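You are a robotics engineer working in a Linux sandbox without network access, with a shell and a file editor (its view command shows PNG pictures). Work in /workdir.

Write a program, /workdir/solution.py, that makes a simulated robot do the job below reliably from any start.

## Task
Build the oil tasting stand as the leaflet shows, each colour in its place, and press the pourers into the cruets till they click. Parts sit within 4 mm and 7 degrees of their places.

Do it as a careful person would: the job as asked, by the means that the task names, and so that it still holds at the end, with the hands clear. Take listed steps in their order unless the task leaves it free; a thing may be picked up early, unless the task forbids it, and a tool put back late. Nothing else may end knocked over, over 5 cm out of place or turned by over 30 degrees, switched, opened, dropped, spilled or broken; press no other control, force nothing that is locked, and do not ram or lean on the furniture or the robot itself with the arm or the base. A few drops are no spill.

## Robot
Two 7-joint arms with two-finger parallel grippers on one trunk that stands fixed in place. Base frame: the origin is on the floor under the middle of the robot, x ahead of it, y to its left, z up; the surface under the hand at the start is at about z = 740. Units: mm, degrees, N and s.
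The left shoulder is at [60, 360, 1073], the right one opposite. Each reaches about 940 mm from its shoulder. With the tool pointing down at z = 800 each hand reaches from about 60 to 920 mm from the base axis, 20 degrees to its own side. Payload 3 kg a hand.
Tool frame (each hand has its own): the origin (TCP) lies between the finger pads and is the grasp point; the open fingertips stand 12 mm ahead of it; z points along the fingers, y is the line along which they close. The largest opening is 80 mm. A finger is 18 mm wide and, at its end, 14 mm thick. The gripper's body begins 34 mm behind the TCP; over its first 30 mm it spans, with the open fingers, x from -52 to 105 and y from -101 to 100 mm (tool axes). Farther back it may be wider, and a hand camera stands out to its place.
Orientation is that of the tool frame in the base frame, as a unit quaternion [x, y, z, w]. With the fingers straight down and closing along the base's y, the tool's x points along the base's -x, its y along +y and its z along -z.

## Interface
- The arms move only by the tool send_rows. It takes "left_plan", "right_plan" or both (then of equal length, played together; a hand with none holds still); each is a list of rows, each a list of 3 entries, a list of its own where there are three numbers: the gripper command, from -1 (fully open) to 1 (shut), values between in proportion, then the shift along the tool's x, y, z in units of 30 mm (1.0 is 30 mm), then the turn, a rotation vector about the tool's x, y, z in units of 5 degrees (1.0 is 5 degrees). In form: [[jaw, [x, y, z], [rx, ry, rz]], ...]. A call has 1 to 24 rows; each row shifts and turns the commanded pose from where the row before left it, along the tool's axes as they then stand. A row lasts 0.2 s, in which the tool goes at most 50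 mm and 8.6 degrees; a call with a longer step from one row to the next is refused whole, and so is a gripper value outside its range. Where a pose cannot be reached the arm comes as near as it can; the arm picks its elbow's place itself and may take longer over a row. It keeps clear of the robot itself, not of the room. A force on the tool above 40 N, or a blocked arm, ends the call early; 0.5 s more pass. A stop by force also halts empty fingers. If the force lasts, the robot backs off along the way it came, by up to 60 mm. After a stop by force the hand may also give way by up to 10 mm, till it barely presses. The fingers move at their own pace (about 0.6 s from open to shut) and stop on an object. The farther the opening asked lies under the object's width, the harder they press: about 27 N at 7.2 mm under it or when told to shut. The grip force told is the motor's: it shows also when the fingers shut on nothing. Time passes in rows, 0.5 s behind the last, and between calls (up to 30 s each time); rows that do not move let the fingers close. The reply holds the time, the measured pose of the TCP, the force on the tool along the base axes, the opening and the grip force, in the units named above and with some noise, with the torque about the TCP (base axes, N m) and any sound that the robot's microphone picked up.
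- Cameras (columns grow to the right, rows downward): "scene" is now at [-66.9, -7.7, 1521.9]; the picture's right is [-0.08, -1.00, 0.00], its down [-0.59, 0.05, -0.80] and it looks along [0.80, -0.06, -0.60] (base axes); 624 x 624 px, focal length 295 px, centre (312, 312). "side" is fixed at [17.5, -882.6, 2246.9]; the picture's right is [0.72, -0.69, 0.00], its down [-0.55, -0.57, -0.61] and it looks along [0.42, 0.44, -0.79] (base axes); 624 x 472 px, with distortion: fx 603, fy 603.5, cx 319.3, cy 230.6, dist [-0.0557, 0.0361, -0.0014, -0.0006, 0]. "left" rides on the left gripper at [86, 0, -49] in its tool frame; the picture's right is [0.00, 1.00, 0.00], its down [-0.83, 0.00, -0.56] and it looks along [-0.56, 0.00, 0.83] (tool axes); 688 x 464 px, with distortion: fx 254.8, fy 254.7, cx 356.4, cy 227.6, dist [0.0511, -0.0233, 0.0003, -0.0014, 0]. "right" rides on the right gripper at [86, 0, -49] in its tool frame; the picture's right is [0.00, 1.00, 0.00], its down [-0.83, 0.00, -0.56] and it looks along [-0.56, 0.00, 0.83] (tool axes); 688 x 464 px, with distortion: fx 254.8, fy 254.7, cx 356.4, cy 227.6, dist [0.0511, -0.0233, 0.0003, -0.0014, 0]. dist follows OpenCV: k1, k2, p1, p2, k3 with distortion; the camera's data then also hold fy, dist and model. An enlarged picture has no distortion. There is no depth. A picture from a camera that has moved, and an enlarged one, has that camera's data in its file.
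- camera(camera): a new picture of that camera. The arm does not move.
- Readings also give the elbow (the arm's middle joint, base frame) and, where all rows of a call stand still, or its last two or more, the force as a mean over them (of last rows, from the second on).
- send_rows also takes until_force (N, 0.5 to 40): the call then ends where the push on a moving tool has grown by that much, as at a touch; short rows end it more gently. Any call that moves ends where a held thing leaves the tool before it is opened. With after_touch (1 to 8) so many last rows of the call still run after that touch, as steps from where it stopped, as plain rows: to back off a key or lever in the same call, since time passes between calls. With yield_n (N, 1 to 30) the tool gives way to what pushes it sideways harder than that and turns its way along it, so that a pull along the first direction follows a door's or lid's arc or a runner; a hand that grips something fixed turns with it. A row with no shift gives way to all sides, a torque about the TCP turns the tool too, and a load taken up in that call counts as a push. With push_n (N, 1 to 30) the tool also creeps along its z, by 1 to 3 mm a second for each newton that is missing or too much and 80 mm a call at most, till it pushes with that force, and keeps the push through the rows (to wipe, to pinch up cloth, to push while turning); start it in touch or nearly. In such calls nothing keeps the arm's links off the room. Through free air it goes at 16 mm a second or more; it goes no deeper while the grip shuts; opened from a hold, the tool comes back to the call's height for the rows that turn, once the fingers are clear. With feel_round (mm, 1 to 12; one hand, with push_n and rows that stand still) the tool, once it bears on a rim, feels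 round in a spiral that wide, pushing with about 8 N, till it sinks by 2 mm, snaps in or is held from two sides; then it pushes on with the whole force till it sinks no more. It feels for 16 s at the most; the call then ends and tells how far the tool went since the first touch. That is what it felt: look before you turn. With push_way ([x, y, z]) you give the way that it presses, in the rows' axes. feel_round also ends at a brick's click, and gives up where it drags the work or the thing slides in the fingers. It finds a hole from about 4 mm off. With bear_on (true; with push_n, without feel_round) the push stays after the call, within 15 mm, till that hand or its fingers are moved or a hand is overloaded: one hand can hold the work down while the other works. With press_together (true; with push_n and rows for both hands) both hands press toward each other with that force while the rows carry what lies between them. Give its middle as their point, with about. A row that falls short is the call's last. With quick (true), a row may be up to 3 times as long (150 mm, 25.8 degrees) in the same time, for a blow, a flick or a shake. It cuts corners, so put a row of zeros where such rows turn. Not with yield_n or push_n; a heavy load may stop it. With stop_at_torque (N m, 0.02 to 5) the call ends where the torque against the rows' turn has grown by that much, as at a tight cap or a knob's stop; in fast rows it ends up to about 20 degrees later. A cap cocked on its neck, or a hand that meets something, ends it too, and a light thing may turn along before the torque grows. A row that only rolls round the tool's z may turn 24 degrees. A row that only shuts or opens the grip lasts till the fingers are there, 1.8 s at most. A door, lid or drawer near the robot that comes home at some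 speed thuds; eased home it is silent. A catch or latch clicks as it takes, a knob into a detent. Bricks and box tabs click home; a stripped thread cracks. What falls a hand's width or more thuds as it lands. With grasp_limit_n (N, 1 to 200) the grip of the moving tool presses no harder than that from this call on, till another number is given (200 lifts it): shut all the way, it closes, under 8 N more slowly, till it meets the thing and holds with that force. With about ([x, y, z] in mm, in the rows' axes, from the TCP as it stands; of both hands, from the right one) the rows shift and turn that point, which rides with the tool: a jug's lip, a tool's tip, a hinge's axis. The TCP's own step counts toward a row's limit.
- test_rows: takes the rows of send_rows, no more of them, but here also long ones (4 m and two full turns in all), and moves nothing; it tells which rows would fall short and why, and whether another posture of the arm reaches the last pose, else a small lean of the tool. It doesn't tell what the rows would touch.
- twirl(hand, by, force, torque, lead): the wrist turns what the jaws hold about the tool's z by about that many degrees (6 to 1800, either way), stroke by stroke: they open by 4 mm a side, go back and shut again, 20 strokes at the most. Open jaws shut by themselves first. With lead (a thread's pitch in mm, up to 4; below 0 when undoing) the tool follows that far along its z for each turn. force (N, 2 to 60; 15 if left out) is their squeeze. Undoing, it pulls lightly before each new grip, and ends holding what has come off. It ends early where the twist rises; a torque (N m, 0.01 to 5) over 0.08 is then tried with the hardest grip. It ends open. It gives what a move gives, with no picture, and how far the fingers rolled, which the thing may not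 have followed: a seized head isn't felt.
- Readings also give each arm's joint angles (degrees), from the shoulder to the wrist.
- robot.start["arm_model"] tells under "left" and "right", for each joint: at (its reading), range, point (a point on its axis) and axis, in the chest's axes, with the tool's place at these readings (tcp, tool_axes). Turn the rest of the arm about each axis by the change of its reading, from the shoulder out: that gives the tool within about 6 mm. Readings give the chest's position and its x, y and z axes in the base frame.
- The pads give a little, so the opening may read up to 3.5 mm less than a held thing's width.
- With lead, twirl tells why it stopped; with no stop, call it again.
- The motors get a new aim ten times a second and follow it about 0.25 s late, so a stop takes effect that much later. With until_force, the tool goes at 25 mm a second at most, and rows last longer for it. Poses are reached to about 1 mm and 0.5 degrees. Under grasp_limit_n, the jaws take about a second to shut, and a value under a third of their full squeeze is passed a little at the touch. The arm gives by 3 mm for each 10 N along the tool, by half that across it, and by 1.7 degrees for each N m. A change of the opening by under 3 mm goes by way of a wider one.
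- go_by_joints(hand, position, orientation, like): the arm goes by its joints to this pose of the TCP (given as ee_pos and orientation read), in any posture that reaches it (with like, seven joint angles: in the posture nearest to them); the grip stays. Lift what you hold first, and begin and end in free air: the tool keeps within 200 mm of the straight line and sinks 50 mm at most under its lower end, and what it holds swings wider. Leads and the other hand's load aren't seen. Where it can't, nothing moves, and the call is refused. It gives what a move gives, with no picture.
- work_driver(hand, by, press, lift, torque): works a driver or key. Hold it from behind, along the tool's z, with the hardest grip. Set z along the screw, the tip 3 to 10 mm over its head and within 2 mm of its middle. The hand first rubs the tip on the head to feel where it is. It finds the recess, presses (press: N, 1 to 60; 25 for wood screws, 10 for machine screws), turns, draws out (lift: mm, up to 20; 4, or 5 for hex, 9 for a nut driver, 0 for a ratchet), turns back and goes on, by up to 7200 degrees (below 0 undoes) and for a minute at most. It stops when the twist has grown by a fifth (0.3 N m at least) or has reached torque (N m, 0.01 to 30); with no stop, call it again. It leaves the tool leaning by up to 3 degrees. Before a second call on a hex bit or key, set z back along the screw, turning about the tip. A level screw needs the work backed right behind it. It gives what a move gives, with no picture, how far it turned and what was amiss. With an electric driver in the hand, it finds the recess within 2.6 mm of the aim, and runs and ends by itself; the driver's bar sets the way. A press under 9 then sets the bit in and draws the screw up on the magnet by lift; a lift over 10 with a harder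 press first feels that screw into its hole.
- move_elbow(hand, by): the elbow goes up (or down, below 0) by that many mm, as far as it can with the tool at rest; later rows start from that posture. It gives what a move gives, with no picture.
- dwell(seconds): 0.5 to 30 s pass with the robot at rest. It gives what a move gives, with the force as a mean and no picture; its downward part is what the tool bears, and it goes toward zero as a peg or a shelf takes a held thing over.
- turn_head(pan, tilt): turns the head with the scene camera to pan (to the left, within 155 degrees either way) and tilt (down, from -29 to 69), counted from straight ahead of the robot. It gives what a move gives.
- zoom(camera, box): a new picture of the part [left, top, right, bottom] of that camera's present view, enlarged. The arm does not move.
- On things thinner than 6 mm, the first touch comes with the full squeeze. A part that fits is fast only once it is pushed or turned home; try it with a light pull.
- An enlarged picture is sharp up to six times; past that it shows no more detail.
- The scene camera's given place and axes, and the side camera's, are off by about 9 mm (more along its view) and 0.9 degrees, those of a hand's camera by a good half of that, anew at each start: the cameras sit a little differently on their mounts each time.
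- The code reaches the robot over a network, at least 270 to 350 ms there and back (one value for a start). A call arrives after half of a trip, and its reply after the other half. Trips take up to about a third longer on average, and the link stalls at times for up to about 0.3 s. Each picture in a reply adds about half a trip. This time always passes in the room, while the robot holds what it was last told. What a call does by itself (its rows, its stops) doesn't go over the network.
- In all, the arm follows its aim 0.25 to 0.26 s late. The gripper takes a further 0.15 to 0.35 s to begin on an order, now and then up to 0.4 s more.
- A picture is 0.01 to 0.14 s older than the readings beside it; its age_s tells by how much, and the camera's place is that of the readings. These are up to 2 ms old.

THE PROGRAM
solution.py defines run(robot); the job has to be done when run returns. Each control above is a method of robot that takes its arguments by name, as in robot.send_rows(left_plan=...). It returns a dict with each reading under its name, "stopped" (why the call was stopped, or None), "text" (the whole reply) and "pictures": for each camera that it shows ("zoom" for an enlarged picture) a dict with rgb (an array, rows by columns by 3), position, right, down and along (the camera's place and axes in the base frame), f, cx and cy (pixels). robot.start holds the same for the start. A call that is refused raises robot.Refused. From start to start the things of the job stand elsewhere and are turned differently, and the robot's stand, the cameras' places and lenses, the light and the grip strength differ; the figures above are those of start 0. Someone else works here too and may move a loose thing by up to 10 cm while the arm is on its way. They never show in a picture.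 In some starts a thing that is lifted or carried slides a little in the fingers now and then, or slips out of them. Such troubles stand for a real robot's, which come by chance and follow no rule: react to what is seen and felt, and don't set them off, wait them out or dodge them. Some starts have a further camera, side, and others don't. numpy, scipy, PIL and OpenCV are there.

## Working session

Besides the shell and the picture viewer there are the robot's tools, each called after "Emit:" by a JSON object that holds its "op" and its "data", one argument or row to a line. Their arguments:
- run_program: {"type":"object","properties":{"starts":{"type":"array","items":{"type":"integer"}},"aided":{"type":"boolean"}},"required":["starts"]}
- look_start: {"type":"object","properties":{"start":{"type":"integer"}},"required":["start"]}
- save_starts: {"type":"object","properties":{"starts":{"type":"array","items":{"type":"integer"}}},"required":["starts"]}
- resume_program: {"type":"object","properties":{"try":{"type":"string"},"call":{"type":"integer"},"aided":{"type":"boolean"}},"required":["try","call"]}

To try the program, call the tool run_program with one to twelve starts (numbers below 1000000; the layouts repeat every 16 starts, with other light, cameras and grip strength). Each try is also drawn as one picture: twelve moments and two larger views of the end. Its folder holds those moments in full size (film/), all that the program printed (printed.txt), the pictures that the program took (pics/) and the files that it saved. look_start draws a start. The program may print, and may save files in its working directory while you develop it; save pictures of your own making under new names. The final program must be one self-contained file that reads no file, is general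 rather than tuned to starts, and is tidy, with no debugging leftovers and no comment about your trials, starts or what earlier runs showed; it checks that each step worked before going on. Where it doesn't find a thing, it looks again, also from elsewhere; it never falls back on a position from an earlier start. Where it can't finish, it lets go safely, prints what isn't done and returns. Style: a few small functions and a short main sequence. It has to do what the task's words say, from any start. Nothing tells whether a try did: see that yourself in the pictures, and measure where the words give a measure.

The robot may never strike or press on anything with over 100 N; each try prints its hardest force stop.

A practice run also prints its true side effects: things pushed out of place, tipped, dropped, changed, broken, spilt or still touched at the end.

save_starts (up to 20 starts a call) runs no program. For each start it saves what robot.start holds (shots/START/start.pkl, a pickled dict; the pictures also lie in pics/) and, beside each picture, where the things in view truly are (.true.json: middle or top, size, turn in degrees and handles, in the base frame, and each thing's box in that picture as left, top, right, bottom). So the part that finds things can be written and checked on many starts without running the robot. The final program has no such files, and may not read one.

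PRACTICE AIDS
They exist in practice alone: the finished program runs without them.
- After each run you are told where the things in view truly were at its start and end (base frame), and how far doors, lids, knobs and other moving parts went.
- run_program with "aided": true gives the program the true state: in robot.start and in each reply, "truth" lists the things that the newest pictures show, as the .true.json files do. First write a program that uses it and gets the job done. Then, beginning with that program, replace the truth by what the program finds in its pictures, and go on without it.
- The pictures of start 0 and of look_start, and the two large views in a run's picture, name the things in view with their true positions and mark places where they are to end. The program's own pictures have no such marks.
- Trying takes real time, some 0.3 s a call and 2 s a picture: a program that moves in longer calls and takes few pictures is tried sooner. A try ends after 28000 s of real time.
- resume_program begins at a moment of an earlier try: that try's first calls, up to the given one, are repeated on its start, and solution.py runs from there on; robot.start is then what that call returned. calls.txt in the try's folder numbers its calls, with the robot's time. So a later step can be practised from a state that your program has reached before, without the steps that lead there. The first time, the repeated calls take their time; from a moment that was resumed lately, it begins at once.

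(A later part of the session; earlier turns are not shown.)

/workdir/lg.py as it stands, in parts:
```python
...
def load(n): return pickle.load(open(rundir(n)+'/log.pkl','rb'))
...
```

View /workdir/v/a.png

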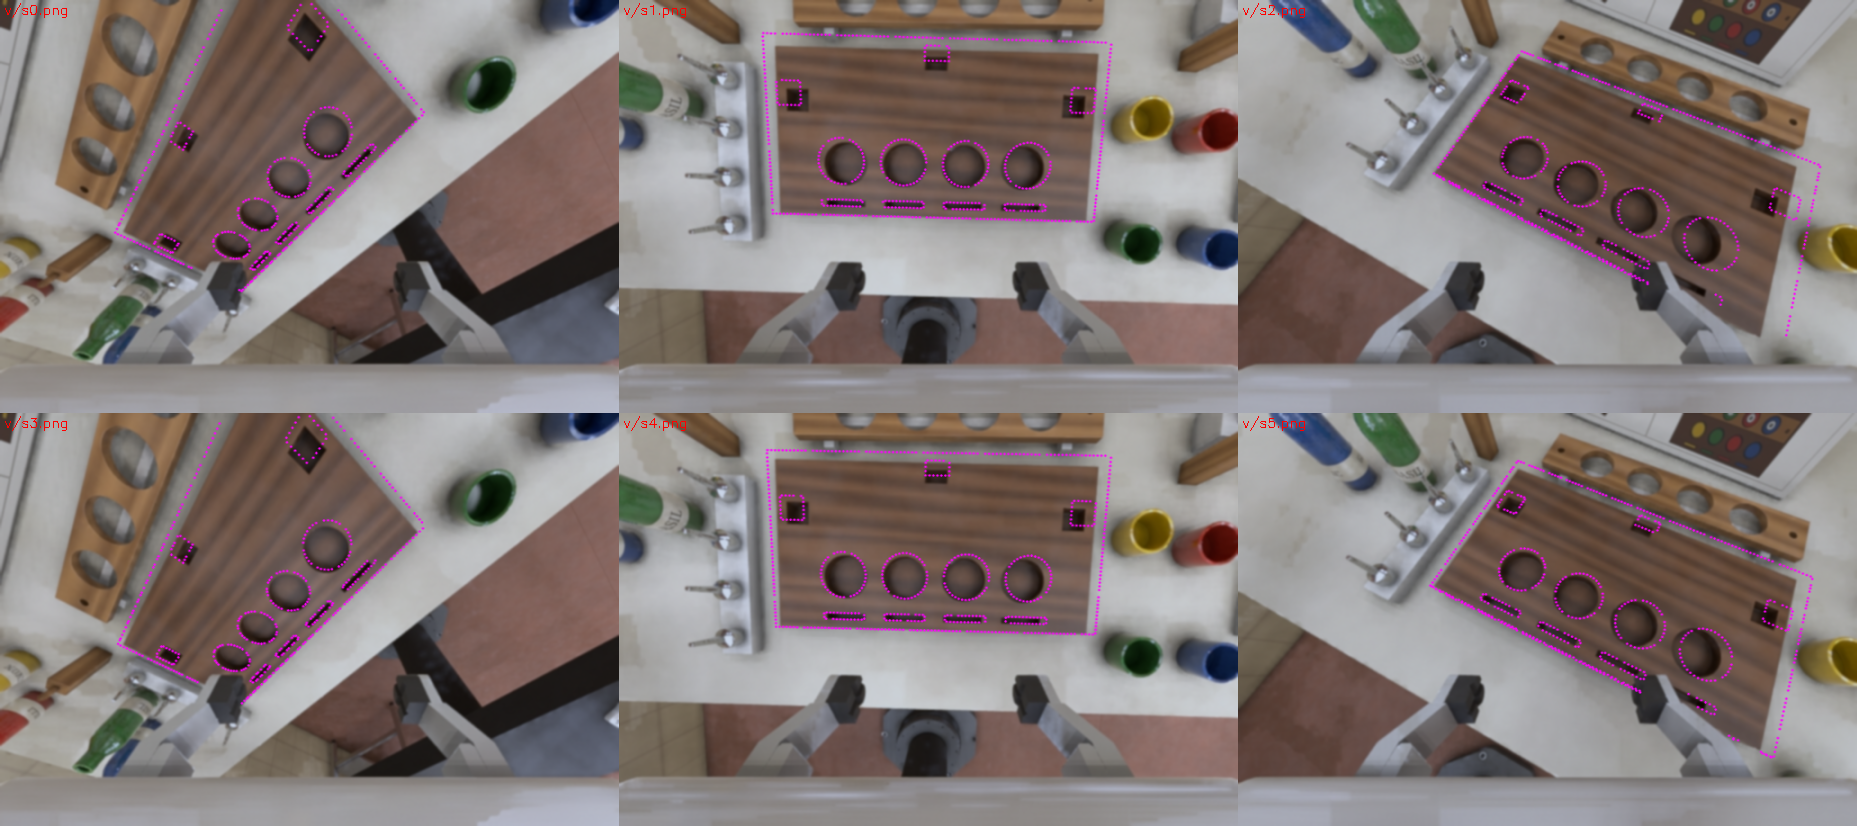

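```bash
cd /workdir; export OMP_NUM_THREADS=1 OPENBLAS_NUM_THREADS=1; python3 dev/notes.py "
n=(13,133); tell(n,0,70); calls(n,38,44,'tile'); tell(n,71,400,('plan','pre','down','gone','trouble'))
"
```

```text
35 search slate sign (0.58)(878 -406 746) 
35 search yellow cruet (0.55)(941 233 741) 
35 search green cruet (0.43)(856 246 741) 
35 search red cruet (0.50)(777 250 741) 
35 search blue cruet (0.47)(705 374 741) 
35 search oak post (0.54)(830 179 741) 
35 search oak post (0.47)(873 -284 741) 
35 search steel pourer (0.57)(607 192 759) 
35 search steel pourer (0.53)(665 192 759) 
35 search steel pourer (0.51)(723 191 759) 
35 search steel pourer (0.48)(783 191 759) 
35 search yellow tile (0.37)(805 -313 746) 
35 search green tile (0.42)(639 -484 746) 
35 search red tile (0.45)(797 -481 746) 
35 search blue tile (0.49)(691 -484 746) 
35 search yellow dish (0.51)(803 -315 741) 
35 search green dish (0.50)(655 -284 741) 
35 search red dish (0.43)(723 -395 741) 
35 search blue dish (0.59)(614 -382 741) 
35 search oak rail (0.51)(867 -64 753) 
35 search yellow tile (0.48)(741 -483 746) 
35 search green tile (0.42)(639 -484 746) 
35 plan blue tile (0.66)(691 -484 746) right (0, 0, 19) 0 [ -0. -25.  -0.] 0
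38 pre blue tile (0.31) d(-0.5 6.4 0.0) r(0.0 0.0 4.0) vsT(0.0 -12.8 0.9) 
38 plan blue tile (0.76)(690 -478 746) right (0, 0, 19) 0 [ -0. -25.  -0.] 0
40 pre blue tile (0.41) d(-0.5 4.6 0.0) r(0.0 0.0 -0.4) vsT(-0.4 -8.2 0.9) 
42 down blue tile  d(0.5 0.2 20.1) r(0.3 -0.1 0.0) 
44 trouble None  the fingers met something on their way down to the blue tile
56 pre walnut board (0.57) d(0.1 0.1 0.0) r(0.0 0.0 0.0) 
56 search slate sign (0.57)(878 -406 746) 
56 search yellow cruet (0.54)(941 233 741) 
56 search green cruet (0.41)(870 252 741) 
56 search red cruet (0.53)(777 250 741) 
56 search blue cruet (0.48)(705 374 741) 
56 search oak post (0.54)(830 178 741) 
56 search oak post (0.48)(873 -284 741) 
56 search steel pourer (0.58)(607 192 759) 
56 search steel pourer (0.53)(666 192 759) 
56 search steel pourer (0.50)(723 191 759) 
56 search steel pourer (0.48)(783 191 759) 
56 search yellow tile (0.37)(723 -472 765) 
56 search green tile (0.48)(994 282 741) 
56 search red tile (0.46)(774 -474 765) 
56 search blue tile (0.43)(598 -371 765) 
56 search yellow dish (0.50)(803 -315 741) 
56 search green dish (0.51)(655 -284 741) 
56 search red dish (0.43)(723 -395 741) 
56 search blue dish (0.23)(586 -367 741) 
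56 search oak rail (0.53)(867 -64 753) 
56 search green cruet (0.42)(856 246 741) 
56 search yellow tile (0.44)(741 -483 746) 
56 search blue dish (0.23)(586 -367 741) 
60 search blue dish (0.23)(586 -367 741) 
60 search blue dish (0.23)(586 -367 741) 
64 search blue dish (0.49)(616 -367 741) 
64 plan blue tile (0.75)(598 -371 765) right (0, 0, 19) 0 [ -0. -25.  -0.] 0
67 gone blue tile (0.11) d(7.4 -0.7 0.0) r(0.0 0.0 -9.2) 
67 pre blue tile (0.39) d(85.6 -86.9 0.0) r(0.0 0.0 32.3) vsT(-6.9 6.5 19.9) 
67 plan blue tile (0.70)(683 -457 765) right (0, 0, 19) 0 [ -0. -25.  -0.] 0
38 zoom {'camera': 'right', 'box': [0, 0, 688, 464]} [([740.0, -465.0, 765.0], -90.0, 0), ([640.0, -465.0, 765.0], -90.0, 0), ([790.0, -465.0, 765.0], -90.0, 0), ([690.0, -465.0, 765.0], -90.0, 0)]
39 send_ {} r n=3 [689.9, -477.6, 817.7] F[0.29, 0.29, 0.08] g58.0  
40 zoom {'camera': 'right', 'box': [0, 0, 688, 464]} [([740.0, -465.0, 765.0], -90.0, 0), ([640.0, -465.0, 765.0], -90.0, 0), ([790.0, -465.0, 765.0], -90.0, 0), ([690.0, -465.0, 765.0], -90.0, 0)]
41 send_ {} r n=3 [690.3, -473.9, 810.2] F[0.0, 0.26, -0.41] g58.0  
42 send_ {'until_force': 6} r n=8 [690.1, -473.0, 799.7] F[0.0, -1.0, 1.0] g58.0 stopped in row 5 (right hand): the force on the tool changed by as muc 
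43 send_ {} r n=1 [689.9, -473.2, 799.6] F[-0.31, -0.13, 0.33] g66.1  
44 send_ {} r n=4 [689.7, -473.2, 837.4] F[0.9, 0.0, -0.9] g66.1  
71 pre blue tile (0.40) d(5.1 -5.7 0.0) r(0.0 0.0 -0.3) vsT(-1.8 0.9 19.9) 
71 trouble None  the red tile is not where it was
83 pre walnut board (0.58) d(0.0 -0.1 0.0) r(0.0 0.0 -0.0) 
123 plan blue tile (0.51)(598 -371 746) right (0, 0, 19) 0 [ -0. -25.  -0.] 0
126 gone blue tile (0.17) d(6.5 3.3 0.0) r(0.0 0.0 -13.2) 
126 pre blue tile (0.69) d(91.5 -93.2 0.0) r(0.0 0.0 20.4) vsT(-0.9 0.1 0.9) 
126 plan blue tile (0.84)(689 -464 746) right (0, 0, 19) 0 [ -0. -30.  -0.] 0
129 pre blue tile (0.76) d(0.5 -0.2 0.0) r(0.0 0.0 -0.0) vsT(-0.3 -0.1 0.9) 
131 down blue tile  d(-0.4 -0.6 -0.1) r(0.5 -0.0 -0.2) 
143 plan red tile (4.78)(794 -484 746) right (0, 0, 26) 0 [ -0. -30.  -0.] 0
145 pre red tile (0.40) d(-4.6 6.6 0.0) r(0.0 0.0 13.2) vsT(-0.3 -12.7 0.9) 
145 plan red tile (5.03)(790 -478 746) right (0, 0, 26) 0 [ -0. -30.  -0.] 0
148 pre red tile (0.47) d(0.1 5.7 0.0) r(0.0 0.0 0.1) vsT(-0.1 -7.0 0.9) 
148 plan red tile (5.02)(790 -472 746) right (0, 0, 26) 0 [ -0. -30.  -0.] 0
150 pre red tile (0.74) d(-0.1 6.7 0.0) r(0.0 0.0 -0.1) vsT(-0.2 -0.3 0.9) 
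150 plan red tile (5.01)(790 -465 746) right (0, 0, 26) 0 [ -0. -30.  -0.] 0
152 pre red tile (0.76) d(0.0 0.3 0.0) r(0.0 0.0 0.3) vsT(-0.2 -0.0 0.9) 
154 down red tile  d(0.4 -0.2 -0.3) r(0.0 -0.3 0.2) 
167 plan green tile (4.38)(638 -482 741) right (0, 0, 26) 0 [ -0. -30.  -0.] 0
169 pre green tile (0.43) d(-0.4 4.3 0.0) r(0.0 0.0 12.7) vsT(-2.2 -13.0 -4.1) 
169 plan green tile (4.77)(638 -478 741) right (0, 0, 26) 0 [ -0. -30.  -0.] 0
171 pre green tile (0.41) d(-0.0 4.0 0.0) r(0.0 0.0 0.2) vsT(-2.2 -8.9 -4.1) 
173 down green tile  d(-0.0 0.7 17.5) r(0.4 -0.3 0.2) 
175 trouble None  the fingers met something on their way down to the green tile
187 pre walnut board (0.55) d(0.2 -0.4 0.0) r(0.0 0.0 0.0) 
228 plan yellow tile (0.77)(741 -483 746) right (0, 0, 19) 0 [ -0. -25.  -0.] 0
231 pre yellow tile (0.46) d(-1.5 7.9 0.0) r(0.0 0.0 12.5) vsT(-0.3 -10.0 0.9) 
231 plan yellow tile (1.01)(740 -475 746) right (0, 0, 19) 0 [ -0. -25.  -0.] 0
234 pre yellow tile (0.43) d(0.1 4.2 0.0) r(0.0 0.0 -0.2) vsT(-0.2 -5.8 0.9) 
236 down yellow tile  d(-1.4 -0.2 1.3) r(0.3 0.2 0.1) 
248 trouble None  no tile can be found and reached
259 pre walnut board (0.55) d(-0.1 -0.3 0.0) r(0.0 0.0 0.1) 
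300 plan green tile (5.05)(639 -483 746) right (0, 0, 26) 0 [ -0. -30.  -0.] 0
303 pre green tile (0.39) d(0.5 4.1 0.0) r(0.0 0.0 4.5) vsT(-0.1 -15.0 0.9) 
305 down green tile  d(-0.4 0.5 13.3) r(0.2 -0.0 -0.2) 
307 trouble None  the fingers met something on their way down to the green tile
```

```bash
cd /workdir; export OMP_NUM_THREADS=1 OPENBLAS_NUM_THREADS=1; python3 dev/notes.py "
n=(13,129); tell(n,151,200,('plan','pre','down','gone','trouble','hold')); calls(n,151,165,'dish'); tell(n,239,290)
"
```

```text
151 plan yellow dish (2.38)(725 -290 739) right (0, 0, 17) 0 [ -0. -20.  -0.] 30
154 pre yellow dish (0.68) d(0.6 0.8 0.0) r(0.0 0.0 0.0) vsT(0.3 -0.0 -0.8) 
156 down yellow dish  d(-0.1 0.7 -0.1) r(-0.1 -0.0 0.1) 
160 trouble None  the yellow dish is no longer in the fingers
171 pre walnut board (0.66) d(-0.3 -0.5 0.0) r(0.0 0.0 -0.1) 
171 plan yellow dish (2.38)(725 -291 739) right (0, 0, 17) 0 [ -0. -20.  -0.] 30
173 pre yellow dish (0.69) d(0.6 0.9 0.0) r(0.0 0.0 0.0) vsT(0.1 -0.6 -0.8) 
175 down yellow dish  d(-0.1 -0.1 0.6) r(0.1 -0.1 0.1) 
180 hold yellow dish (0.84 0.53 0.72) d(0.6 -0.3 0.7) r(-0.2 0.4 -0.0) vsT(0.6 -0.3 -0.6) [-0.1 -0.7 -3. ]
187 plan oak post (7.42)(878 -248 739) right (0, 0, 42) 0 [ -0. -55.  -0.] 0
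190 pre oak post (0.65) d(0.6 1.3 0.0) r(0.0 0.0 -0.7) vsT(1.0 0.4 -0.8) 
192 down oak post  d(1.0 1.4 0.0) r(-0.4 0.5 -0.1) 
197 hold oak post (0.62 0.61 0.44) d(1.0 -0.1 -0.1) r(0.3 -1.0 -0.2) vsT(2.1 0.5 -0.5) [ 0.1 -0.6 -3.2]
151 zoom {'camera': 'right', 'box': [217, 192, 519, 396]} [([725.0, -289.0, 755.0], -111.0, 0), ([685.0, -17.0, 765.0], -42.0, 0), ([684.0, -84.0, 765.0], -29.0, 0), ([683.0, -152.0, 765.0], -74.0, 0)]
152 send_ {} r n=17 [724.5, -288.8, 802.8] F[0.26, 0.0, -0.55] g66.2  
153 send_ {} r n=3 [724.5, -289.8, 799.6] F[0.24, -0.17, -0.16] g66.2  
154 zoom {'camera': 'right', 'box': [0, 0, 688, 464]} [([725.0, -289.0, 755.0], -111.0, 0), ([685.0, -17.0, 765.0], -42.0, 0), ([684.0, -84.0, 765.0], -29.0, 0), ([683.0, -152.0, 765.0], -74.0, 0)]
155 send_ {} r n=3 [726.1, -289.0, 791.7] F[0.0, 0.28, -0.02] g66.2  
156 send_ {'until_force': 6} r n=6 [725.2, -288.3, 770.5] F[0.2, 1.4, -0.3] g66.2  
157 send_ {} r n=1 [725.2, -288.4, 770.4] F[-0.09, 0.0, 0.02] g46.6  
158 send_ {} r n=4 [726.1, -289.2, 800.7] F[1.0, -0.8, 0.7] g0.0 stopped in row 4 (right hand): the held thing left the tool; the comma 
159 send_ {} r n=1 [726.1, -289.2, 800.7] F[0.03, -0.25, 0.13] g54.5  
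160 send_ {} r n=3 [725.1, -289.4, 830.3] F[-0.3, 0.8, 0.1] g54.5  
161 send_ {} r n=14 [560.6, -420.9, 1048.9] F[-0.52, -0.05, 0.32] g54.5  
162 zoom {'camera': 'scene', 'box': [325, 243, 519, 436]} [([726.0, -290.0, 755.0], -105.0, 0), ([685.0, -17.0, 765.0], -42.0, 0), ([684.0, -84.0, 765.0], -29.0, 0), ([683.0, -152.0, 765.0], -74.0, 0)]
163 zoom {'camera': 'scene', 'box': [219, 257, 391, 429]} [([726.0, -290.0, 755.0], -105.0, 0), ([685.0, -17.0, 765.0], -42.0, 0), ([684.0, -84.0, 765.0], -29.0, 0), ([683.0, -152.0, 765.0], -74.0, 0)]
164 zoom {'camera': 'scene', 'box': [95, 257, 274, 436]} [([726.0, -290.0, 755.0], -105.0, 0), ([685.0, -17.0, 765.0], -42.0, 0), ([684.0, -84.0, 765.0], -29.0, 0), ([683.0, -152.0, 765.0], -74.0, 0)]
165 send_ {} l n=13 [719.6, 219.5, 998.6] F[0.53, -0.33, -0.05] g80.1  
239 after oak post (0.79) d(1.0 -1.6 0.0) r(0.0 0.0 -0.6) vsT(1.6 -0.3 -0.8) 
239 plan oak rail (7.05)(884 -44 751) right (0, -68, 2) 0 [ -0. -35.  -0.] 0
242 pre oak rail (0.63) d(0.7 0.9 0.0) r(0.0 0.0 -0.0) vsT(0.7 -0.6 -0.8) 
244 down oak rail  d(-0.2 -0.0 -0.5) r(-0.1 -0.2 -0.1) 
248 hold oak rail (0.70 0.65 0.58) d(3.8 -0.3 0.7) r(-0.0 0.4 -0.3) vsT(0.6 0.3 1.0) [ 3.8 -0.3  0.7]
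248 host walnut board (0.64) d(1.3 -1.2 0.0) r(0.0 0.0 -0.2) 
251 aim oak rail  d(-0.4 -0.4 23.5) r(-0.4 0.0 0.1) 
252 lowered oak rail  d(0.2 0.0 0.9) r(-0.2 0.0 0.2) 
255 after oak rail (0.51) d(-0.3 0.5 0.0) r(0.0 0.0 0.1) vsT(0.2 0.7 -1.3) 
255 plan blue cruet (0.46)(714 411 739) left (0, 0, 99) 0 [  5. -35.  15.] -45
260 pre blue cruet (0.56) d(-0.9 0.3 0.0) r(0.0 0.0 0.0) vsT(0.7 -0.4 -0.8) 
262 down blue cruet  d(-0.3 0.3 0.5) r(0.1 -0.3 -0.2) 
269 hold blue cruet (0.61 0.56 0.48) d(-0.7 -0.7 1.0) r(-0.1 0.7 -0.0) vsT(-0.1 -1.0 -0.4) [-0.7 -0.8  1.1]
269 host oak rail (0.77) d(0.0 -1.0 0.0) r(0.0 0.0 0.1) 
273 hold blue cruet (0.64 0.59 0.47) d(0.1 0.0 0.2) r(0.0 0.0 0.0) vsT(-0.1 -1.0 -0.2) [0.1 0.  0.1]
273 host oak rail (0.78) d(-0.1 -0.0 0.0) r(0.0 0.0 -0.0) 
277 hold blue cruet (0.63 0.58 0.45) d(0.0 0.0 -0.0) r(0.0 -0.0 0.0) vsT(-0.1 -1.0 -0.2) [-0.   0.  -0.1]
277 host oak rail (0.79) d(-0.0 -0.0 0.0) r(0.0 0.0 -0.0) 
281 hold blue cruet (0.63 0.58 0.47) d(-0.0 0.0 0.0) r(0.0 0.0 -0.0) vsT(-0.1 -1.0 -0.2) [-0.  -0.  -0.1]
281 host oak rail (0.79) d(0.0 0.0 0.0) r(0.0 0.0 0.0) 
285 hold blue cruet (0.63 0.57 0.44) d(0.0 0.0 -0.0) r(0.0 -0.0 -0.0) vsT(-0.1 -1.0 -0.2) [-0.1 -0.  -0.1]
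285 host oak rail (0.79) d(0.0 -0.0 0.0) r(0.0 0.0 0.0) 
289 hold blue cruet (0.58 0.47 0.46) d(-0.0 1.2 0.4) r(0.5 0.0 -0.0) vsT(1.3 0.5 -0.0) [-2.6 -0.3 -0.3]
```

```bash
cd /workdir; export OMP_NUM_THREADS=1 OPENBLAS_NUM_THREADS=1; python3 dev/notes.py "
n=(13,129); calls(n,255,274); L=load(n)
for i in (255,256,257,258,259,263,264,265,266,267,268): 
    r=L[i][2]; print(i,r.get('left_joint angles'),r.get('left_elbow'))
print(L[268][2]['text']); print(L[0][2]['arm_model']['left'])
b=restore(n,note_at(n,269,'host')); print(six(b.place(CRUETS,3)))
"
```

```text
255 zoom {'camera': 'right', 'box': [0, 0, 688, 464]} 
256 send_ {} r n=16 [561.8, -418.7, 1050.9] F[-0.55, -0.3, 0.1] g30.4  
257 send_ {} r n=3 [559.8, -419.5, 1047.7] F[0.25, 0.15, 0.19] g30.4  
258 send_ {} l n=12 [712.5, 409.7, 886.1] F[-0.2, -0.09, -0.3] g46.5  
259 send_ {} l n=3 [713.6, 412.0, 885.1] F[0.27, 0.0, -0.18] g46.5  
260 zoom {'camera': 'left', 'box': [0, 0, 688, 464]} 
261 send_ {} l n=3 [713.1, 412.1, 878.3] F[0.25, 0.18, -0.2] g46.5  
262 send_ {'until_force': 6} l n=7 [712.4, 411.9, 853.7] F[-0.4, -0.3, -0.5] g46.5  
263 send_ {} l n=1 [712.5, 411.8, 853.8] F[0.01, -0.2, 0.36] g23.5  
264 send_ {} l n=5 [712.7, 411.5, 884.3] F[0.4, -0.5, -1.0] g23.5  
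265 send_ {} l n=24 [750.2, -54.3, 986.4] F[0.9, -0.5, -1.2] g23.5  
266 send_ {} l n=9 [751.0, -69.4, 985.8] F[1.0, -0.5, -0.9] g23.5  
267 send_ {} l n=6 [750.9, -69.7, 986.2] F[-0.1, -0.4, -1.2] g23.5  
268 send_ {} l n=6 [750.9, -69.7, 986.2] F[1.3, -0.2, -2.1] g23.5  
269 zoom {'camera': 'left', 'box': [89, 102, 624, 464]} 
270 send_ {} l n=10 [750.9, -69.7, 986.2] F[-0.1, -0.5, -1.7] g23.5  
271 send_ {} l n=6 [750.9, -69.7, 986.2] F[0.3, -0.1, -0.4] g23.5  
272 send_ {} l n=6 [750.9, -69.7, 986.2] F[0.5, 0.0, -0.8] g23.5  
273 zoom {'camera': 'left', 'box': [87, 99, 628, 464]} 
274 send_ {} l n=10 [750.9, -69.7, 986.2] F[0.8, 0.1, -2.0] g23.5  
255 None None
256 [140.8, 17.2, -146.6, 146.2, 27.8, 25.8, -208.0] [66.7, 309.4, 1393.3]
257 [140.8, 17.1, -146.6, 146.2, 27.8, 25.8, -208.0] [66.7, 309.4, 1393.3]
258 [148.6, -30.6, -157.4, 115.2, -87.2, 11.2, -96.7] [271.7, 451.1, 1309.0]
259 [146.6, -31.3, -155.4, 114.9, -88.0, 12.0, -96.9] [268.7, 459.4, 1303.0]
263 [136.6, -39.1, -143.9, 113.0, -101.3, 18.5, -90.4] [277.5, 496.5, 1277.1]
264 [128.8, -38.4, -134.9, 115.2, -97.1, 22.3, -96.7] [257.9, 511.9, 1283.3]
265 [163.6, -67.7, -106.3, 83.2, -92.7, 52.1, -129.1] [371.0, 365.8, 1168.6]
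266 [163.6, -85.2, -89.0, 81.3, -110.1, 65.9, -133.5] [384.2, 370.5, 1102.3]
267 [163.6, -85.1, -88.9, 81.3, -110.1, 65.9, -133.5] [384.2, 370.5, 1102.3]
268 [163.6, -85.1, -88.9, 81.3, -110.1, 65.9, -133.5] [384.2, 370.5, 1102.3]
time_s: 621.0
left_ee_pos: [750.9, -69.7, 986.2]
left_orientation: [0.933, -0.194, 0.297, 0.063]
left_force: [1.3, -0.2, -2.1]
left_torque: [0.0, -0.01, -0.02]
left_finger_gap: 23.5
left_gripper_force: 30.3
left_joint angles: [163.6, -85.1, -88.9, 81.3, -110.1, 65.9, -133.5]
left_elbow: [384.2, 370.5, 1102.3]
left hand out of reach, approached as far as the arm can: row 1 (row 1: joint 1 at its end (1 is at the shoulder); short by 23.0 mm and 2.0 degrees)
right_ee_pos: [560.1, -419.7, 1047.6]
right_orientation: [0.976, -0.002, 0.216, 0.001]
right_force: [-0.2, 0.8, 0.0]
right_torque: [0.0, 0.01, 0.0]
right_finger_gap: 30.4
right_gripper_force: 0.0
right_joint angles: [-118.7, 37.8, 111.4, 143.2, -55.9, 37.7, -148.6]
right_elbow: [48.8, -548.8, 1341.6]
left joints allow a turn about the tool's z of: [70.0, -250.0]
chest position: [-0.0, 0.1, 1073.1]
chest axes: [[1.0, 0.0, 0.0], [0.0, 1.0, 0.0], [0.0, 0.0, 1.0]]
head pan, tilt: [-3.1, 38.1]
{'at': [15.14, -3.35, 5.28, 127.3, 0.37, 56.04, 20.18], 'range': [[-164.0, 164.0], [-99.0, 99.0], [-164.0, 164.0], [6.0, 174.0], [-164.0, 164.0], [-33.0, 179.0], [-209.0, 119.0]], 'point': [[60.0, 360.0, 0.0], [60.0, 360.0, 0.0], [42.2, 364.8, 315.5], [119.3, 336.1, 320.3], [461.3, 209.7, 174.2], [461.3, 209.7, 174.2], [543.9, 179.3, 67.2]], 'axis': [[0.0, 0.0, -1.0], [0.2611, 0.9653, 0.0], [0.0564, -0.0153, -0.9983], [0.3487, 0.9372, 0.0054], [-0.7784, 0.2864, 0.5586], [0.3453, 0.9385, 0.0], [0.0001, -0.0001, 1.0]], 'slides': [False, False, False, False, False, False, False], 'tcp': [543.9, 179.3, -32.8], 'tool_axes':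 [[-1.0, 0.0004, 0.0001], [0.0004, 1.0, 0.0001], [-0.0001, 0.0001, -1.0]]}
[ 756.63 -153.34  763.2     0.      0.     -0.3 ]
```

```bash
cd /workdir; export OMP_NUM_THREADS=1 OPENBLAS_NUM_THREADS=1; python3 dev/notes.py "
for n in [(13,s) for s in (200,201,130,128,129,133,135,142)]+[(12,s) for s in range(100,108)]:
    L=load(n); out=''
    for side in ('left','right'):
        J=np.array([l[2][side+'_joint angles'] for l in L if side+'_joint angles' in l[2]]); out+=f' {side[0]} min{f(J.min(0),0)} max{f(J.max(0),0)}'
    print(n[1],out,'short',sum('out of reach' in l[2].get('text','') for l in L))
L=load((13,129))
for side in ('left','right'):
  last=None
  for i,l in enumerate(L[:258]):
    if side+'_plan' in l[1]:
        J=np.array(l[2][side+'_joint angles'])
        if last is None or abs(J[0]-last[0])>25: print(side[0],i,f(J,0),f(l[2][side+'_ee_pos'],0),f(l[2][side+'_elbow'],0)); last=J
"
```

```text
200  l min(-2 -18 -37 66 -140 -12 -200) max(51 60 8 148 23 60 19) r min(-117 -18 -3 36 -152 16 -192) max(19 87 110 148 6 83 -30) short 0
201  l min(-124 -16 -21 44 -141 7 -184) max(44 82 115 148 -0 67 16) r min(-125 -16 -21 40 -154 12 -184) max(35 86 116 148 0 88 9) short 0
130  l min(-40 -24 -53 51 -133 -2 -191) max(52 73 19 148 25 55 -40) r min(-128 -18 -2 39 -152 15 -208) max(15 87 119 148 29 54 -31) short 0
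128  l min(-126 -39 -24 71 -140 7 -182) max(50 67 137 148 20 54 15) r min(-128 -38 -43 69 -158 6 -209) max(48 75 140 153 30 56 16) short 0
129  l min(14 -85 -157 75 -140 -4 -208) max(164 63 5 148 28 72 20) r min(-124 -15 -16 48 -154 14 -185) max(31 84 116 148 -1 66 10) short 75
133  l min(8 -19 -64 86 -46 -32 -209) max(85 63 6 153 28 60 13) r min(-164 -42 -160 92 -141 -3 -209) max(138 61 160 152 36 51 19) short 3
135  l min(-127 -39 -19 92 -138 10 -184) max(43 44 140 148 19 63 11) r min(-121 -61 -135 91 -156 6 -207) max(164 64 122 152 26 56 15) short 0
142  l min(6 -20 -45 90 -130 7 -209) max(51 36 6 152 28 59 13) r min(-124 -23 -44 85 -143 -16 -208) max(43 65 130 149 28 61 18) short 0
100  l min(5 -19 -41 55 -132 -14 -190) max(51 81 7 148 23 58 8) r min(-117 -16 -21 41 -160 4 -199) max(35 75 110 148 16 82 6) short 0
101  l min(8 -18 -37 64 -139 -19 -186) max(52 70 7 148 22 58 16) r min(-128 -18 -19 40 -158 10 -207) max(32 80 120 148 27 81 8) short 0
102  l min(6 -22 -65 48 -43 -33 -192) max(88 75 9 148 32 60 12) r min(-127 -17 -24 37 -142 6 -207) max(40 86 118 148 27 82 18) short 0
103  l min(10 -22 -50 65 -136 -4 -191) max(50 66 7 148 30 56 18) r min(-114 -18 -26 40 -155 5 -208) max(47 80 109 148 30 83 14) short 0
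104  l min(-125 -39 -18 43 -139 10 -185) max(42 83 135 148 19 60 14) r min(-116 -24 -42 50 -140 -6 -208) max(47 72 111 152 28 58 17) short 0
105  l min(-18 -16 -63 53 -44 -32 -198) max(84 74 25 148 15 59 12) r min(-122 -15 -18 41 -156 10 -197) max(34 79 114 148 18 81 6) short 0
106  l min(5 -17 -65 64 -48 -32 -185) max(85 64 2 148 15 57 7) r min(-122 -18 -25 42 -142 3 -208) max(41 82 114 148 28 80 17) short 0
107  l min(-116 -16 -22 60 -137 6 -183) max(46 78 110 148 0 71 8) r min(-116 -17 -25 39 -141 8 -207) max(41 79 110 148 27 82 14) short 0
l 3 (14 -15 -22 145 -11 28 -165) (560 421 1048) (59 392 1402)
l 10 (45 25 -8 116 -45 21 -101) (586 -41 910) (216 223 1325)
l 221 (141 17 -147 146 28 25 -207) (562 420 1047) (69 310 1397)
r 5 (4 -14 -12 146 -6 27 -168) (560 -420 1048) (61 -375 1398)
r 19 (31 19 -1 125 -56 17 -99) (585 -40 911) (214 -269 1346)
r 24 (-115 46 109 142 -63 44 -144) (558 -420 1049) (43 -580 1315)
r 32 (-49 37 67 113 -71 37 -121) (718 -219 998) (259 -472 1306)
r 75 (-20 57 59 108 -100 50 -86) (639 -15 836) (357 -389 1211)
r 87 (-61 61 52 105 -93 25 -132) (738 -464 816) (263 -592 1182)
r 94 (-15 59 61 102 -98 54 -88) (646 27 854) (361 -370 1197)
r 105 (-62 52 56 124 -104 35 -96) (639 -379 798) (251 -572 1230)
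r 117 (-36 64 56 108 -101 36 -116) (683 -153 781) (346 -487 1169)
r 161 (-112 50 108 142 -67 48 -143) (561 -421 1049) (47 -600 1294)
r 169 (-51 43 72 112 -77 43 -120) (722 -219 999) (269 -495 1286)
r 178 (-11 71 59 87 -82 46 -136) (687 50 809) (381 -357 1136)
r 205 (-109 57 107 141 -73 54 -140) (561 -418 1049) (53 -620 1267)
r 223 (25 73 54 64 -106 66 -82) (606 270 858) (319 -164 1120)
r 229 (-32 53 48 103 -120 30 -82) (756 -208 851) (334 -458 1219)
r 240 (-5 80 44 53 -82 37 -125) (884 -112 795) (384 -330 1065)
r 256 (-118 38 112 143 -55 38 -149) (562 -419 1051) (43 -550 1341)
```

```bash
cd /workdir; export OMP_NUM_THREADS=1 OPENBLAS_NUM_THREADS=1; cat > dev/t_slips.py <<'E'
from notes import *
for d in sorted(glob.glob('runs/0*_start*')):
    n=(int(d[5:8]),int(d.split('start')[1]))
    if not os.path.exists(d+'/log.pkl') or n[0]<int(sys.argv[1]): continue
    L=load(n)
    for i,l in enumerate(L):
        if 'left the tool' in (l[2].get('stopped') or ''):
            s=[k[:-5] for k in l[1] if k.endswith('_plan')][0]; j=i
            while not (s+'_finger_gap' in L[j][2] and L[j][2][s+'_finger_gap']>L[[k for k in range(i) if s+'_finger_gap' in L[k][2]][-1]][2][s+'_finger_gap']+5): j-=1
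            print(n,i,l[2]['stopped'][:22],l[2].get('heard'))
            for k in range(j+1,i+1):
                if s+'_ee_pos' in L[k][2]: r=L[k][2]; print('    ',k,r['time_s'],len(L[k][1].get(s+'_plan',[])),r[s+'_ee_pos'],r[s+'_finger_gap'],r[s+'_gripper_force'])
E
python3 dev/t_slips.py 1
```

```text
Traceback (most recent call last):
  File "/workdir/dev/t_slips.py", line 7, in <module>
    if 'left the tool' in (l[2].get('stopped') or ''):
                           ~^^^
KeyError: 2
```

```bash
cd /workdir; export OMP_NUM_THREADS=1 OPENBLAS_NUM_THREADS=1; python3 dev/t_slips.py 9
```

```text
(10, 17) 57 stopped in row 24 (rig None
     55 154.4 1 [790.3, -465.8, 784.3] 43.7 24.2
     56 156.8 5 [791.6, -465.6, 816.1] 43.5 23.8
     57 165.0 24 [639.6, -84.6, 813.8] 0.0 18.7
(12, 100) 249 stopped in row 5 (left None
     248 535.2 1 [747.5, 285.1, 852.2] 23.5 34.2
     249 537.5 5 [748.2, 285.3, 884.8] 0.0 24.3
(12, 103) 104 stopped in row 8 (righ None
     102 272.1 1 [566.2, -369.1, 772.0] 46.5 21.3
     103 273.7 4 [566.4, -369.1, 801.5] 46.5 20.4
     104 276.1 18 [601.8, -308.3, 841.6] 0.2 14.7
(13, 129) 158 stopped in row 4 (righ None
     157 354.8 1 [725.2, -288.4, 770.4] 46.6 30.0
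     158 357.1 4 [726.1, -289.2, 800.7] 0.0 20.2
(13, 130) 235 stopped in row 15 (rig None
     233 507.3 1 [885.2, -80.1, 769.5] 21.5 20.1
     234 509.1 4 [885.3, -79.4, 793.7] 21.5 20.2
     235 513.1 15 [756.9, -52.3, 863.4] 0.0 15.7
(13, 135) 76 stopped in row 9 (righ None
     74 198.2 1 [640.7, -464.9, 786.0] 43.3 28.1
     75 200.1 5 [640.5, -463.5, 817.9] 42.8 26.7
     76 202.9 24 [640.8, -362.1, 856.8] 0.1 21.7
```

```bash
cd /workdir; export OMP_NUM_THREADS=1 OPENBLAS_NUM_THREADS=1; python3 dev/notes.py "
n=(13,128); tell(n,180,200,('plan','pre','down','gone','trouble','hold','host')); calls(n,182,200,'post')
n=(13,130); tell(n,225,350,('plan','pre','down','gone','trouble','hold','host')); calls(n,231,240,'rail'); changes(n,'rail')
"
```

```text
182 plan oak post (11.67) d(0.0 0.0 0.0) r(0.0 0.0 -28.0) left (0, 0, 68) 0 [ 10. -39.  29.] 0
186 pre oak post (0.31) d(2.1 -1.8 0.0) r(0.0 0.0 0.1) vsT(1.1 0.4 -0.4) 
188 down oak post  d(-1.3 -1.2 -0.7) r(0.1 0.3 0.2) 
192 trouble None  the oak post is no longer in the fingers
182 zoom {'camera': 'right', 'box': [254, 253, 446, 382]} [([848.0, 141.0, 782.0], -98.0, 0), ([755.0, -207.0, 792.0], -90.0, 0)]
183 send_ {} r n=15 [558.9, -419.2, 1047.2] F[-0.33, -0.22, 0.27] g32.4  
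184 send_ {} l n=17 [849.8, 142.7, 857.8] F[0.11, 0.17, -0.51] g27.7  
185 send_ {} l n=3 [846.0, 143.5, 856.2] F[-0.22, 0.15, -0.24] g27.7  
186 zoom {'camera': 'left', 'box': [0, 0, 688, 464]} [([848.0, 141.0, 782.0], -98.0, 0), ([755.0, -207.0, 792.0], -90.0, 0)]
187 send_ {} l n=3 [848.5, 141.7, 849.0] F[0.25, 0.03, -0.43] g27.7  
188 send_ {'until_force': 6} l n=7 [847.8, 140.2, 821.9] F[0.1, 0.6, -0.3] g27.7  
189 send_ {} l n=1 [847.8, 140.0, 821.7] F[-0.21, 0.05, 0.36] g7.2  
190 send_ {} l n=5 [847.9, 141.2, 855.7] F[0.6, 0.5, 0.1] g0.0  
191 send_ {} l n=1 [847.8, 141.2, 855.6] F[0.14, -0.13, -0.41] g15.8  
192 send_ {} l n=4 [847.9, 140.1, 891.2] F[-0.2, 0.0, -0.1] g15.8  
193 send_ {} l n=17 [559.8, 421.1, 1046.9] F[-0.29, 0.16, 0.2] g15.8  
194 zoom {'camera': 'scene', 'box': [325, 251, 486, 412]} [([788.0, 148.0, 752.0], -88.0, 90), ([755.0, -207.0, 792.0], -90.0, 0)]
195 zoom {'camera': 'scene', 'box': [237, 263, 379, 405]} [([788.0, 148.0, 752.0], -88.0, 90), ([755.0, -207.0, 792.0], -90.0, 0)]
196 zoom {'camera': 'scene', 'box': [135, 263, 283, 410]} [([788.0, 148.0, 752.0], -88.0, 90), ([755.0, -207.0, 792.0], -90.0, 0)]
197 send_ {} l n=13 [720.2, 221.0, 999.4] F[0.32, -0.27, -0.3] g15.8  
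198 zoom {'camera': 'left', 'box': [138, 92, 568, 381]} [([788.0, 148.0, 752.0], -88.0, 90), ([755.0, -207.0, 792.0], -90.0, 0)]
199 send_ {} l n=13 [560.9, 419.0, 1048.3] F[-0.13, 0.05, -0.09] g15.8  
200 send_ {} r n=13 [718.2, -218.9, 999.2] F[0.61, -0.11, -0.2] g32.4  
225 plan oak rail (4.79)(886 -79 751) right (0, 0, 2) 0 [ -0. -35.  -0.] 0
230 pre oak rail (0.50) d(-0.3 -1.0 0.0) r(0.0 0.0 -0.0) vsT(-0.2 -1.2 -0.7) 
232 down oak rail  d(-0.8 0.4 -0.1) r(0.1 0.3 -0.2) 
237 trouble None  the oak rail is no longer in the fingers
247 pre walnut board (0.60) d(-1.6 0.2 0.0) r(0.0 0.0 0.1) 
247 plan oak rail (0.87)(841 -57 751) right (0, 0, 2) 0 [ -0. -35.  -0.] 0
249 pre oak rail (0.45) d(-0.7 -0.4 0.0) r(0.0 0.0 0.1) vsT(1.0 -0.5 -0.7) tilt167 
251 down oak rail  d(1.0 1.3 -1.1) r(0.1 -0.2 0.2) 
254 trouble None  the fingers did not close on the oak rail
264 pre walnut board (0.55) d(-0.5 -0.3 0.0) r(0.0 0.0 -0.2) 
264 plan oak rail (0.87)(844 -56 751) right (0, 0, 2) 0 [ -0. -35.  -0.] 0
266 pre oak rail (0.41) d(-0.6 -1.1 0.0) r(0.0 0.0 0.1) vsT(0.4 -1.3 -0.7) tilt168 
268 down oak rail  d(-0.5 -0.3 -0.2) r(0.3 -0.0 0.0) 
271 trouble None  the fingers did not close on the oak rail
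282 pre walnut board (0.60) d(0.3 0.1 0.0) r(0.0 0.0 0.2) 
282 plan oak rail (0.69)(838 -58 751) right (0, 0, 2) 0 [ -0. -30.  -0.] 0
284 gone oak rail (0.29) d(2.0 -0.9 0.0) r(0.0 0.0 -1.4) 
284 pre oak rail (0.37) d(1.9 134.9 0.0) r(0.0 0.0 -1.5) vsT(-2.6 134.4 11.3) tilt164 
284 plan oak rail (5.24)(840 77 751) left (0, 0, 2) 0 [ -0. -15.  -0.] 0
289 gone oak rail (0.16) d(2.7 1.2 0.0) r(0.0 0.0 -0.2) 
289 pre oak rail (0.29) d(5.4 -127.1 0.0) r(0.0 0.0 -0.2) vsT(2.8 7.3 11.3) tilt164 
289 trouble None  the oak rail is not where it was
302 pre walnut board (0.60) d(-0.1 0.2 0.0) r(0.0 0.0 -0.0) 
302 plan oak rail (0.65)(838 -58 751) right (0, 0, 2) 0 [ -0. -30.  -0.] 0
304 gone oak rail (0.26) d(3.9 -0.3 0.0) r(0.0 0.0 -0.6) 
304 pre oak rail (0.32) d(2.2 -1.2 0.0) r(0.0 0.0 -1.5) vsT(-2.5 -1.9 11.3) tilt164 
306 down oak rail  d(-0.3 0.3 0.5) r(0.3 -0.1 0.0) 
310 hold oak rail (0.51 0.46 0.61) d(7.1 -0.9 -1.7) r(-1.0 -15.3 -0.3) vsT(1.7 -1.3 10.0) tilt165 [ 1.3  0.6 -2.3]
310 host walnut board (0.68) d(1.3 -0.4 0.0) r(0.0 0.0 -0.0) 
312 hold oak rail (0.70 0.66 0.59) d(1.0 -0.3 -0.3) r(0.1 0.9 -0.2) vsT(0.6 -1.0 0.1) tilt180 [ 0.6 -0.2 -0.2]
312 host walnut board (0.67) d(3.1 0.5 0.0) r(0.0 0.0 -0.1) 
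320 hold oak rail (0.70 0.65 0.58) d(-1.1 0.4 1.0) r(-0.3 0.4 0.2) vsT(0.5 -0.5 1.3) tilt179 [-1.1  0.4  1. ]
320 host walnut board (0.67) d(-0.1 0.0 0.0) r(0.0 0.0 0.1) 
328 hold oak rail (0.70 0.65 0.58) d(-0.5 0.1 0.2) r(-0.1 1.0 0.4) vsT(-0.0 -0.5 -0.2) tilt179 [-0.5  0.1  0.2]
328 host walnut board (0.67) d(0.2 -0.1 0.0) r(0.0 0.0 0.0) 
336 hold oak rail (0.70 0.65 0.58) d(0.3 -0.3 0.3) r(-0.1 -0.1 -0.3) vsT(-0.4 -0.7 0.0) tilt180 [ 0.3 -0.3  0.3]
336 host walnut board (0.70) d(-0.0 -0.3 0.0) r(0.0 0.0 0.2) 
344 hold oak rail (0.70 0.65 0.59) d(0.0 -0.3 0.3) r(-0.0 -0.4 0.2) vsT(0.4 -1.0 -0.4) tilt180 [ 0.  -0.3  0.3]
350 trouble None  the oak rail does not go in
231 send_ {} r n=3 [885.2, -79.9, 784.0] F[0.06, -0.13, -0.2] g43.9  
232 send_ {'until_force': 6} r n=5 [885.0, -79.8, 768.2] F[-0.3, 0.7, 0.9] g43.9  
233 send_ {} r n=1 [885.2, -80.1, 769.5] F[0.04, -0.41, 1.29] g21.5  
234 send_ {} r n=4 [885.3, -79.4, 793.7] F[-0.1, 0.4, -0.3] g21.5  
235 send_ {} r n=15 [756.9, -52.3, 863.4] F[0.08, -0.01, -0.43] g0.0 stopped in row 15 (right hand): the held thing left the tool; the comm 
236 send_ {} r n=1 [756.9, -52.3, 863.3] F[0.04, 0.24, 0.09] g30.0  
237 send_ {} r n=3 [756.4, -52.6, 888.8] F[0.9, 0.0, 0.7] g30.0  
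238 send_ {} r n=17 [561.4, -421.1, 1047.4] F[-0.28, -0.27, 0.26] g30.0  
239 zoom {'camera': 'scene', 'box': [328, 255, 483, 410]} [([839.0, -57.0, 763.0], -90.0, 167)]
240 zoom {'camera': 'scene', 'box': [243, 266, 379, 402]} [([839.0, -57.0, 763.0], -90.0, 167)]
0 None [([886.0, -79.0, 757.0], -92.0, 0)]
233 None [([887.0, -80.0, 757.0], -93.0, 0)]
234 None [([887.0, -80.0, 781.0], -93.0, 0)]
235 None [([839.0, -57.0, 763.0], -90.0, 167)]
252 None [([843.0, -56.0, 763.0], -90.0, 168)]
269 None [([844.0, -58.0, 763.0], -89.0, 168)]
270 None [([843.0, -57.0, 755.0], -90.0, 164)]
307 None [([846.0, -59.0, 755.0], -91.0, 165)]
308 None [([846.0, -58.0, 780.0], -91.0, 165)]
309 None [([761.0, -51.0, 851.0], -91.0, 165)]
311 None [([756.0, -49.0, 853.0], -90.0, 180)]
313 None [([758.0, -50.0, 847.0], -90.0, 179)]
314 None [([757.0, -50.0, 846.0], -90.0, 179)]
315 None [([758.0, -49.0, 843.0], -90.0, 179)]
316 None [([758.0, -49.0, 840.0], -90.0, 179)]
317 None [([759.0, -49.0, 840.0], -90.0, 180)]
318 None [([759.0, -49.0, 849.0], -90.0, 180)]
319 None [([758.0, -50.0, 854.0], -90.0, 179)]
321 None [([758.0, -50.0, 847.0], -90.0, 180)]
322 None [([759.0, -50.0, 845.0], -90.0, 180)]
323 None [([759.0, -50.0, 844.0], -90.0, 180)]
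324 None [([760.0, -50.0, 840.0], -90.0, 180)]
325 None [([760.0, -49.0, 840.0], -90.0, 179)]
326 None [([760.0, -51.0, 847.0], -90.0, 179)]
327 None [([759.0, -50.0, 852.0], -90.0, 179)]
329 None [([759.0, -49.0, 848.0], -90.0, 180)]
330 None [([759.0, -51.0, 845.0], -90.0, 180)]
331 None [([759.0, -50.0, 843.0], -90.0, 180)]
332 None [([760.0, -49.0, 840.0], -90.0, 180)]
333 None [([759.0, -50.0, 840.0], -90.0, 180)]
334 None [([759.0, -51.0, 848.0], -90.0, 180)]
335 None [([759.0, -50.0, 852.0], -90.0, 180)]
336 None [([760.0, -50.0, 853.0], -90.0, 180)]
337 None [([759.0, -50.0, 847.0], -90.0, 180)]
338 None [([759.0, -49.0, 845.0], -90.0, 180)]
339 None [([758.0, -50.0, 843.0], -90.0, 180)]
340 None [([759.0, -50.0, 840.0], -90.0, 180)]
341 None [([759.0, -50.0, 840.0], -90.0, 179)]
342 None [([758.0, -52.0, 848.0], -90.0, 180)]
343 None [([840.0, -58.0, 777.0], -90.0, 180)]
345 None [([840.0, -58.0, 765.0], -90.0, 171)]
346 None [([840.0, -58.0, 763.0], -90.0, 168)]
348 None [([839.0, -58.0, 763.0], -90.0, 167)]
349 None [([838.0, -57.0, 763.0], -90.0, 167)]
```

```bash
cd /workdir; export OMP_NUM_THREADS=1 OPENBLAS_NUM_THREADS=1; rm -f v/a.png; python3 dev/notes.py "
ims=[]
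n=(13,135); print([ (e['call'],e['tag']) for e in notes(n) if e['tag'] in('gone',)]); changes(n,'basil tile')
ims+=[cv2.imread(picfile(n,i)) for i in (138,191)]
n=(13,142); changes(n,'lemon tile'); ims+=[cv2.imread(picfile(n,i)) for i in (74,123)]
n=(13,130); ims+=[overlay(n,310,'host'),overlay(n,312,'host')]
sheet(ims,3,.9)
"; grep -l test_rows runs/*/calls.txt; grep -h -m3 test_rows runs/*/calls.txt | cut -c1-400 | head -5; ls runs/002_start0
```

```text
[(141, 'gone'), (194, 'gone'), (249, 'gone'), (252, 'gone'), (305, 'gone')]
0 None [([640.0, -465.0, 765.0], -90.0, 0)]
75 None [([640.0, -464.0, 787.0], -90.0, 2)]
76 None [([619.0, -379.0, 743.0], -90.0, 90)]
0 None [([740.0, -465.0, 765.0], -90.0, 0)]
156 None [([739.0, -464.0, 765.0], -90.0, 0)]
157 None [([739.0, -464.0, 796.0], -90.0, 0)]
158 None [([637.0, 49.0, 836.0], -91.0, 0)]
159 None [([637.0, 50.0, 797.0], -91.0, 0)]
161 None [([642.0, 50.0, 805.0], -91.0, 2)]
163 None [([641.0, 52.0, 800.0], -91.0, 1)]
164 None [([641.0, 51.0, 798.0], -91.0, 1)]
165 None [([641.0, 52.0, 797.0], -91.0, 1)]
166 None [([641.0, 52.0, 784.0], -91.0, 1)]
168 None [([583.0, 43.0, 743.0], -64.0, 90)]
calls.txt
film
film.png
pics
printed.txt
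solution.py
```

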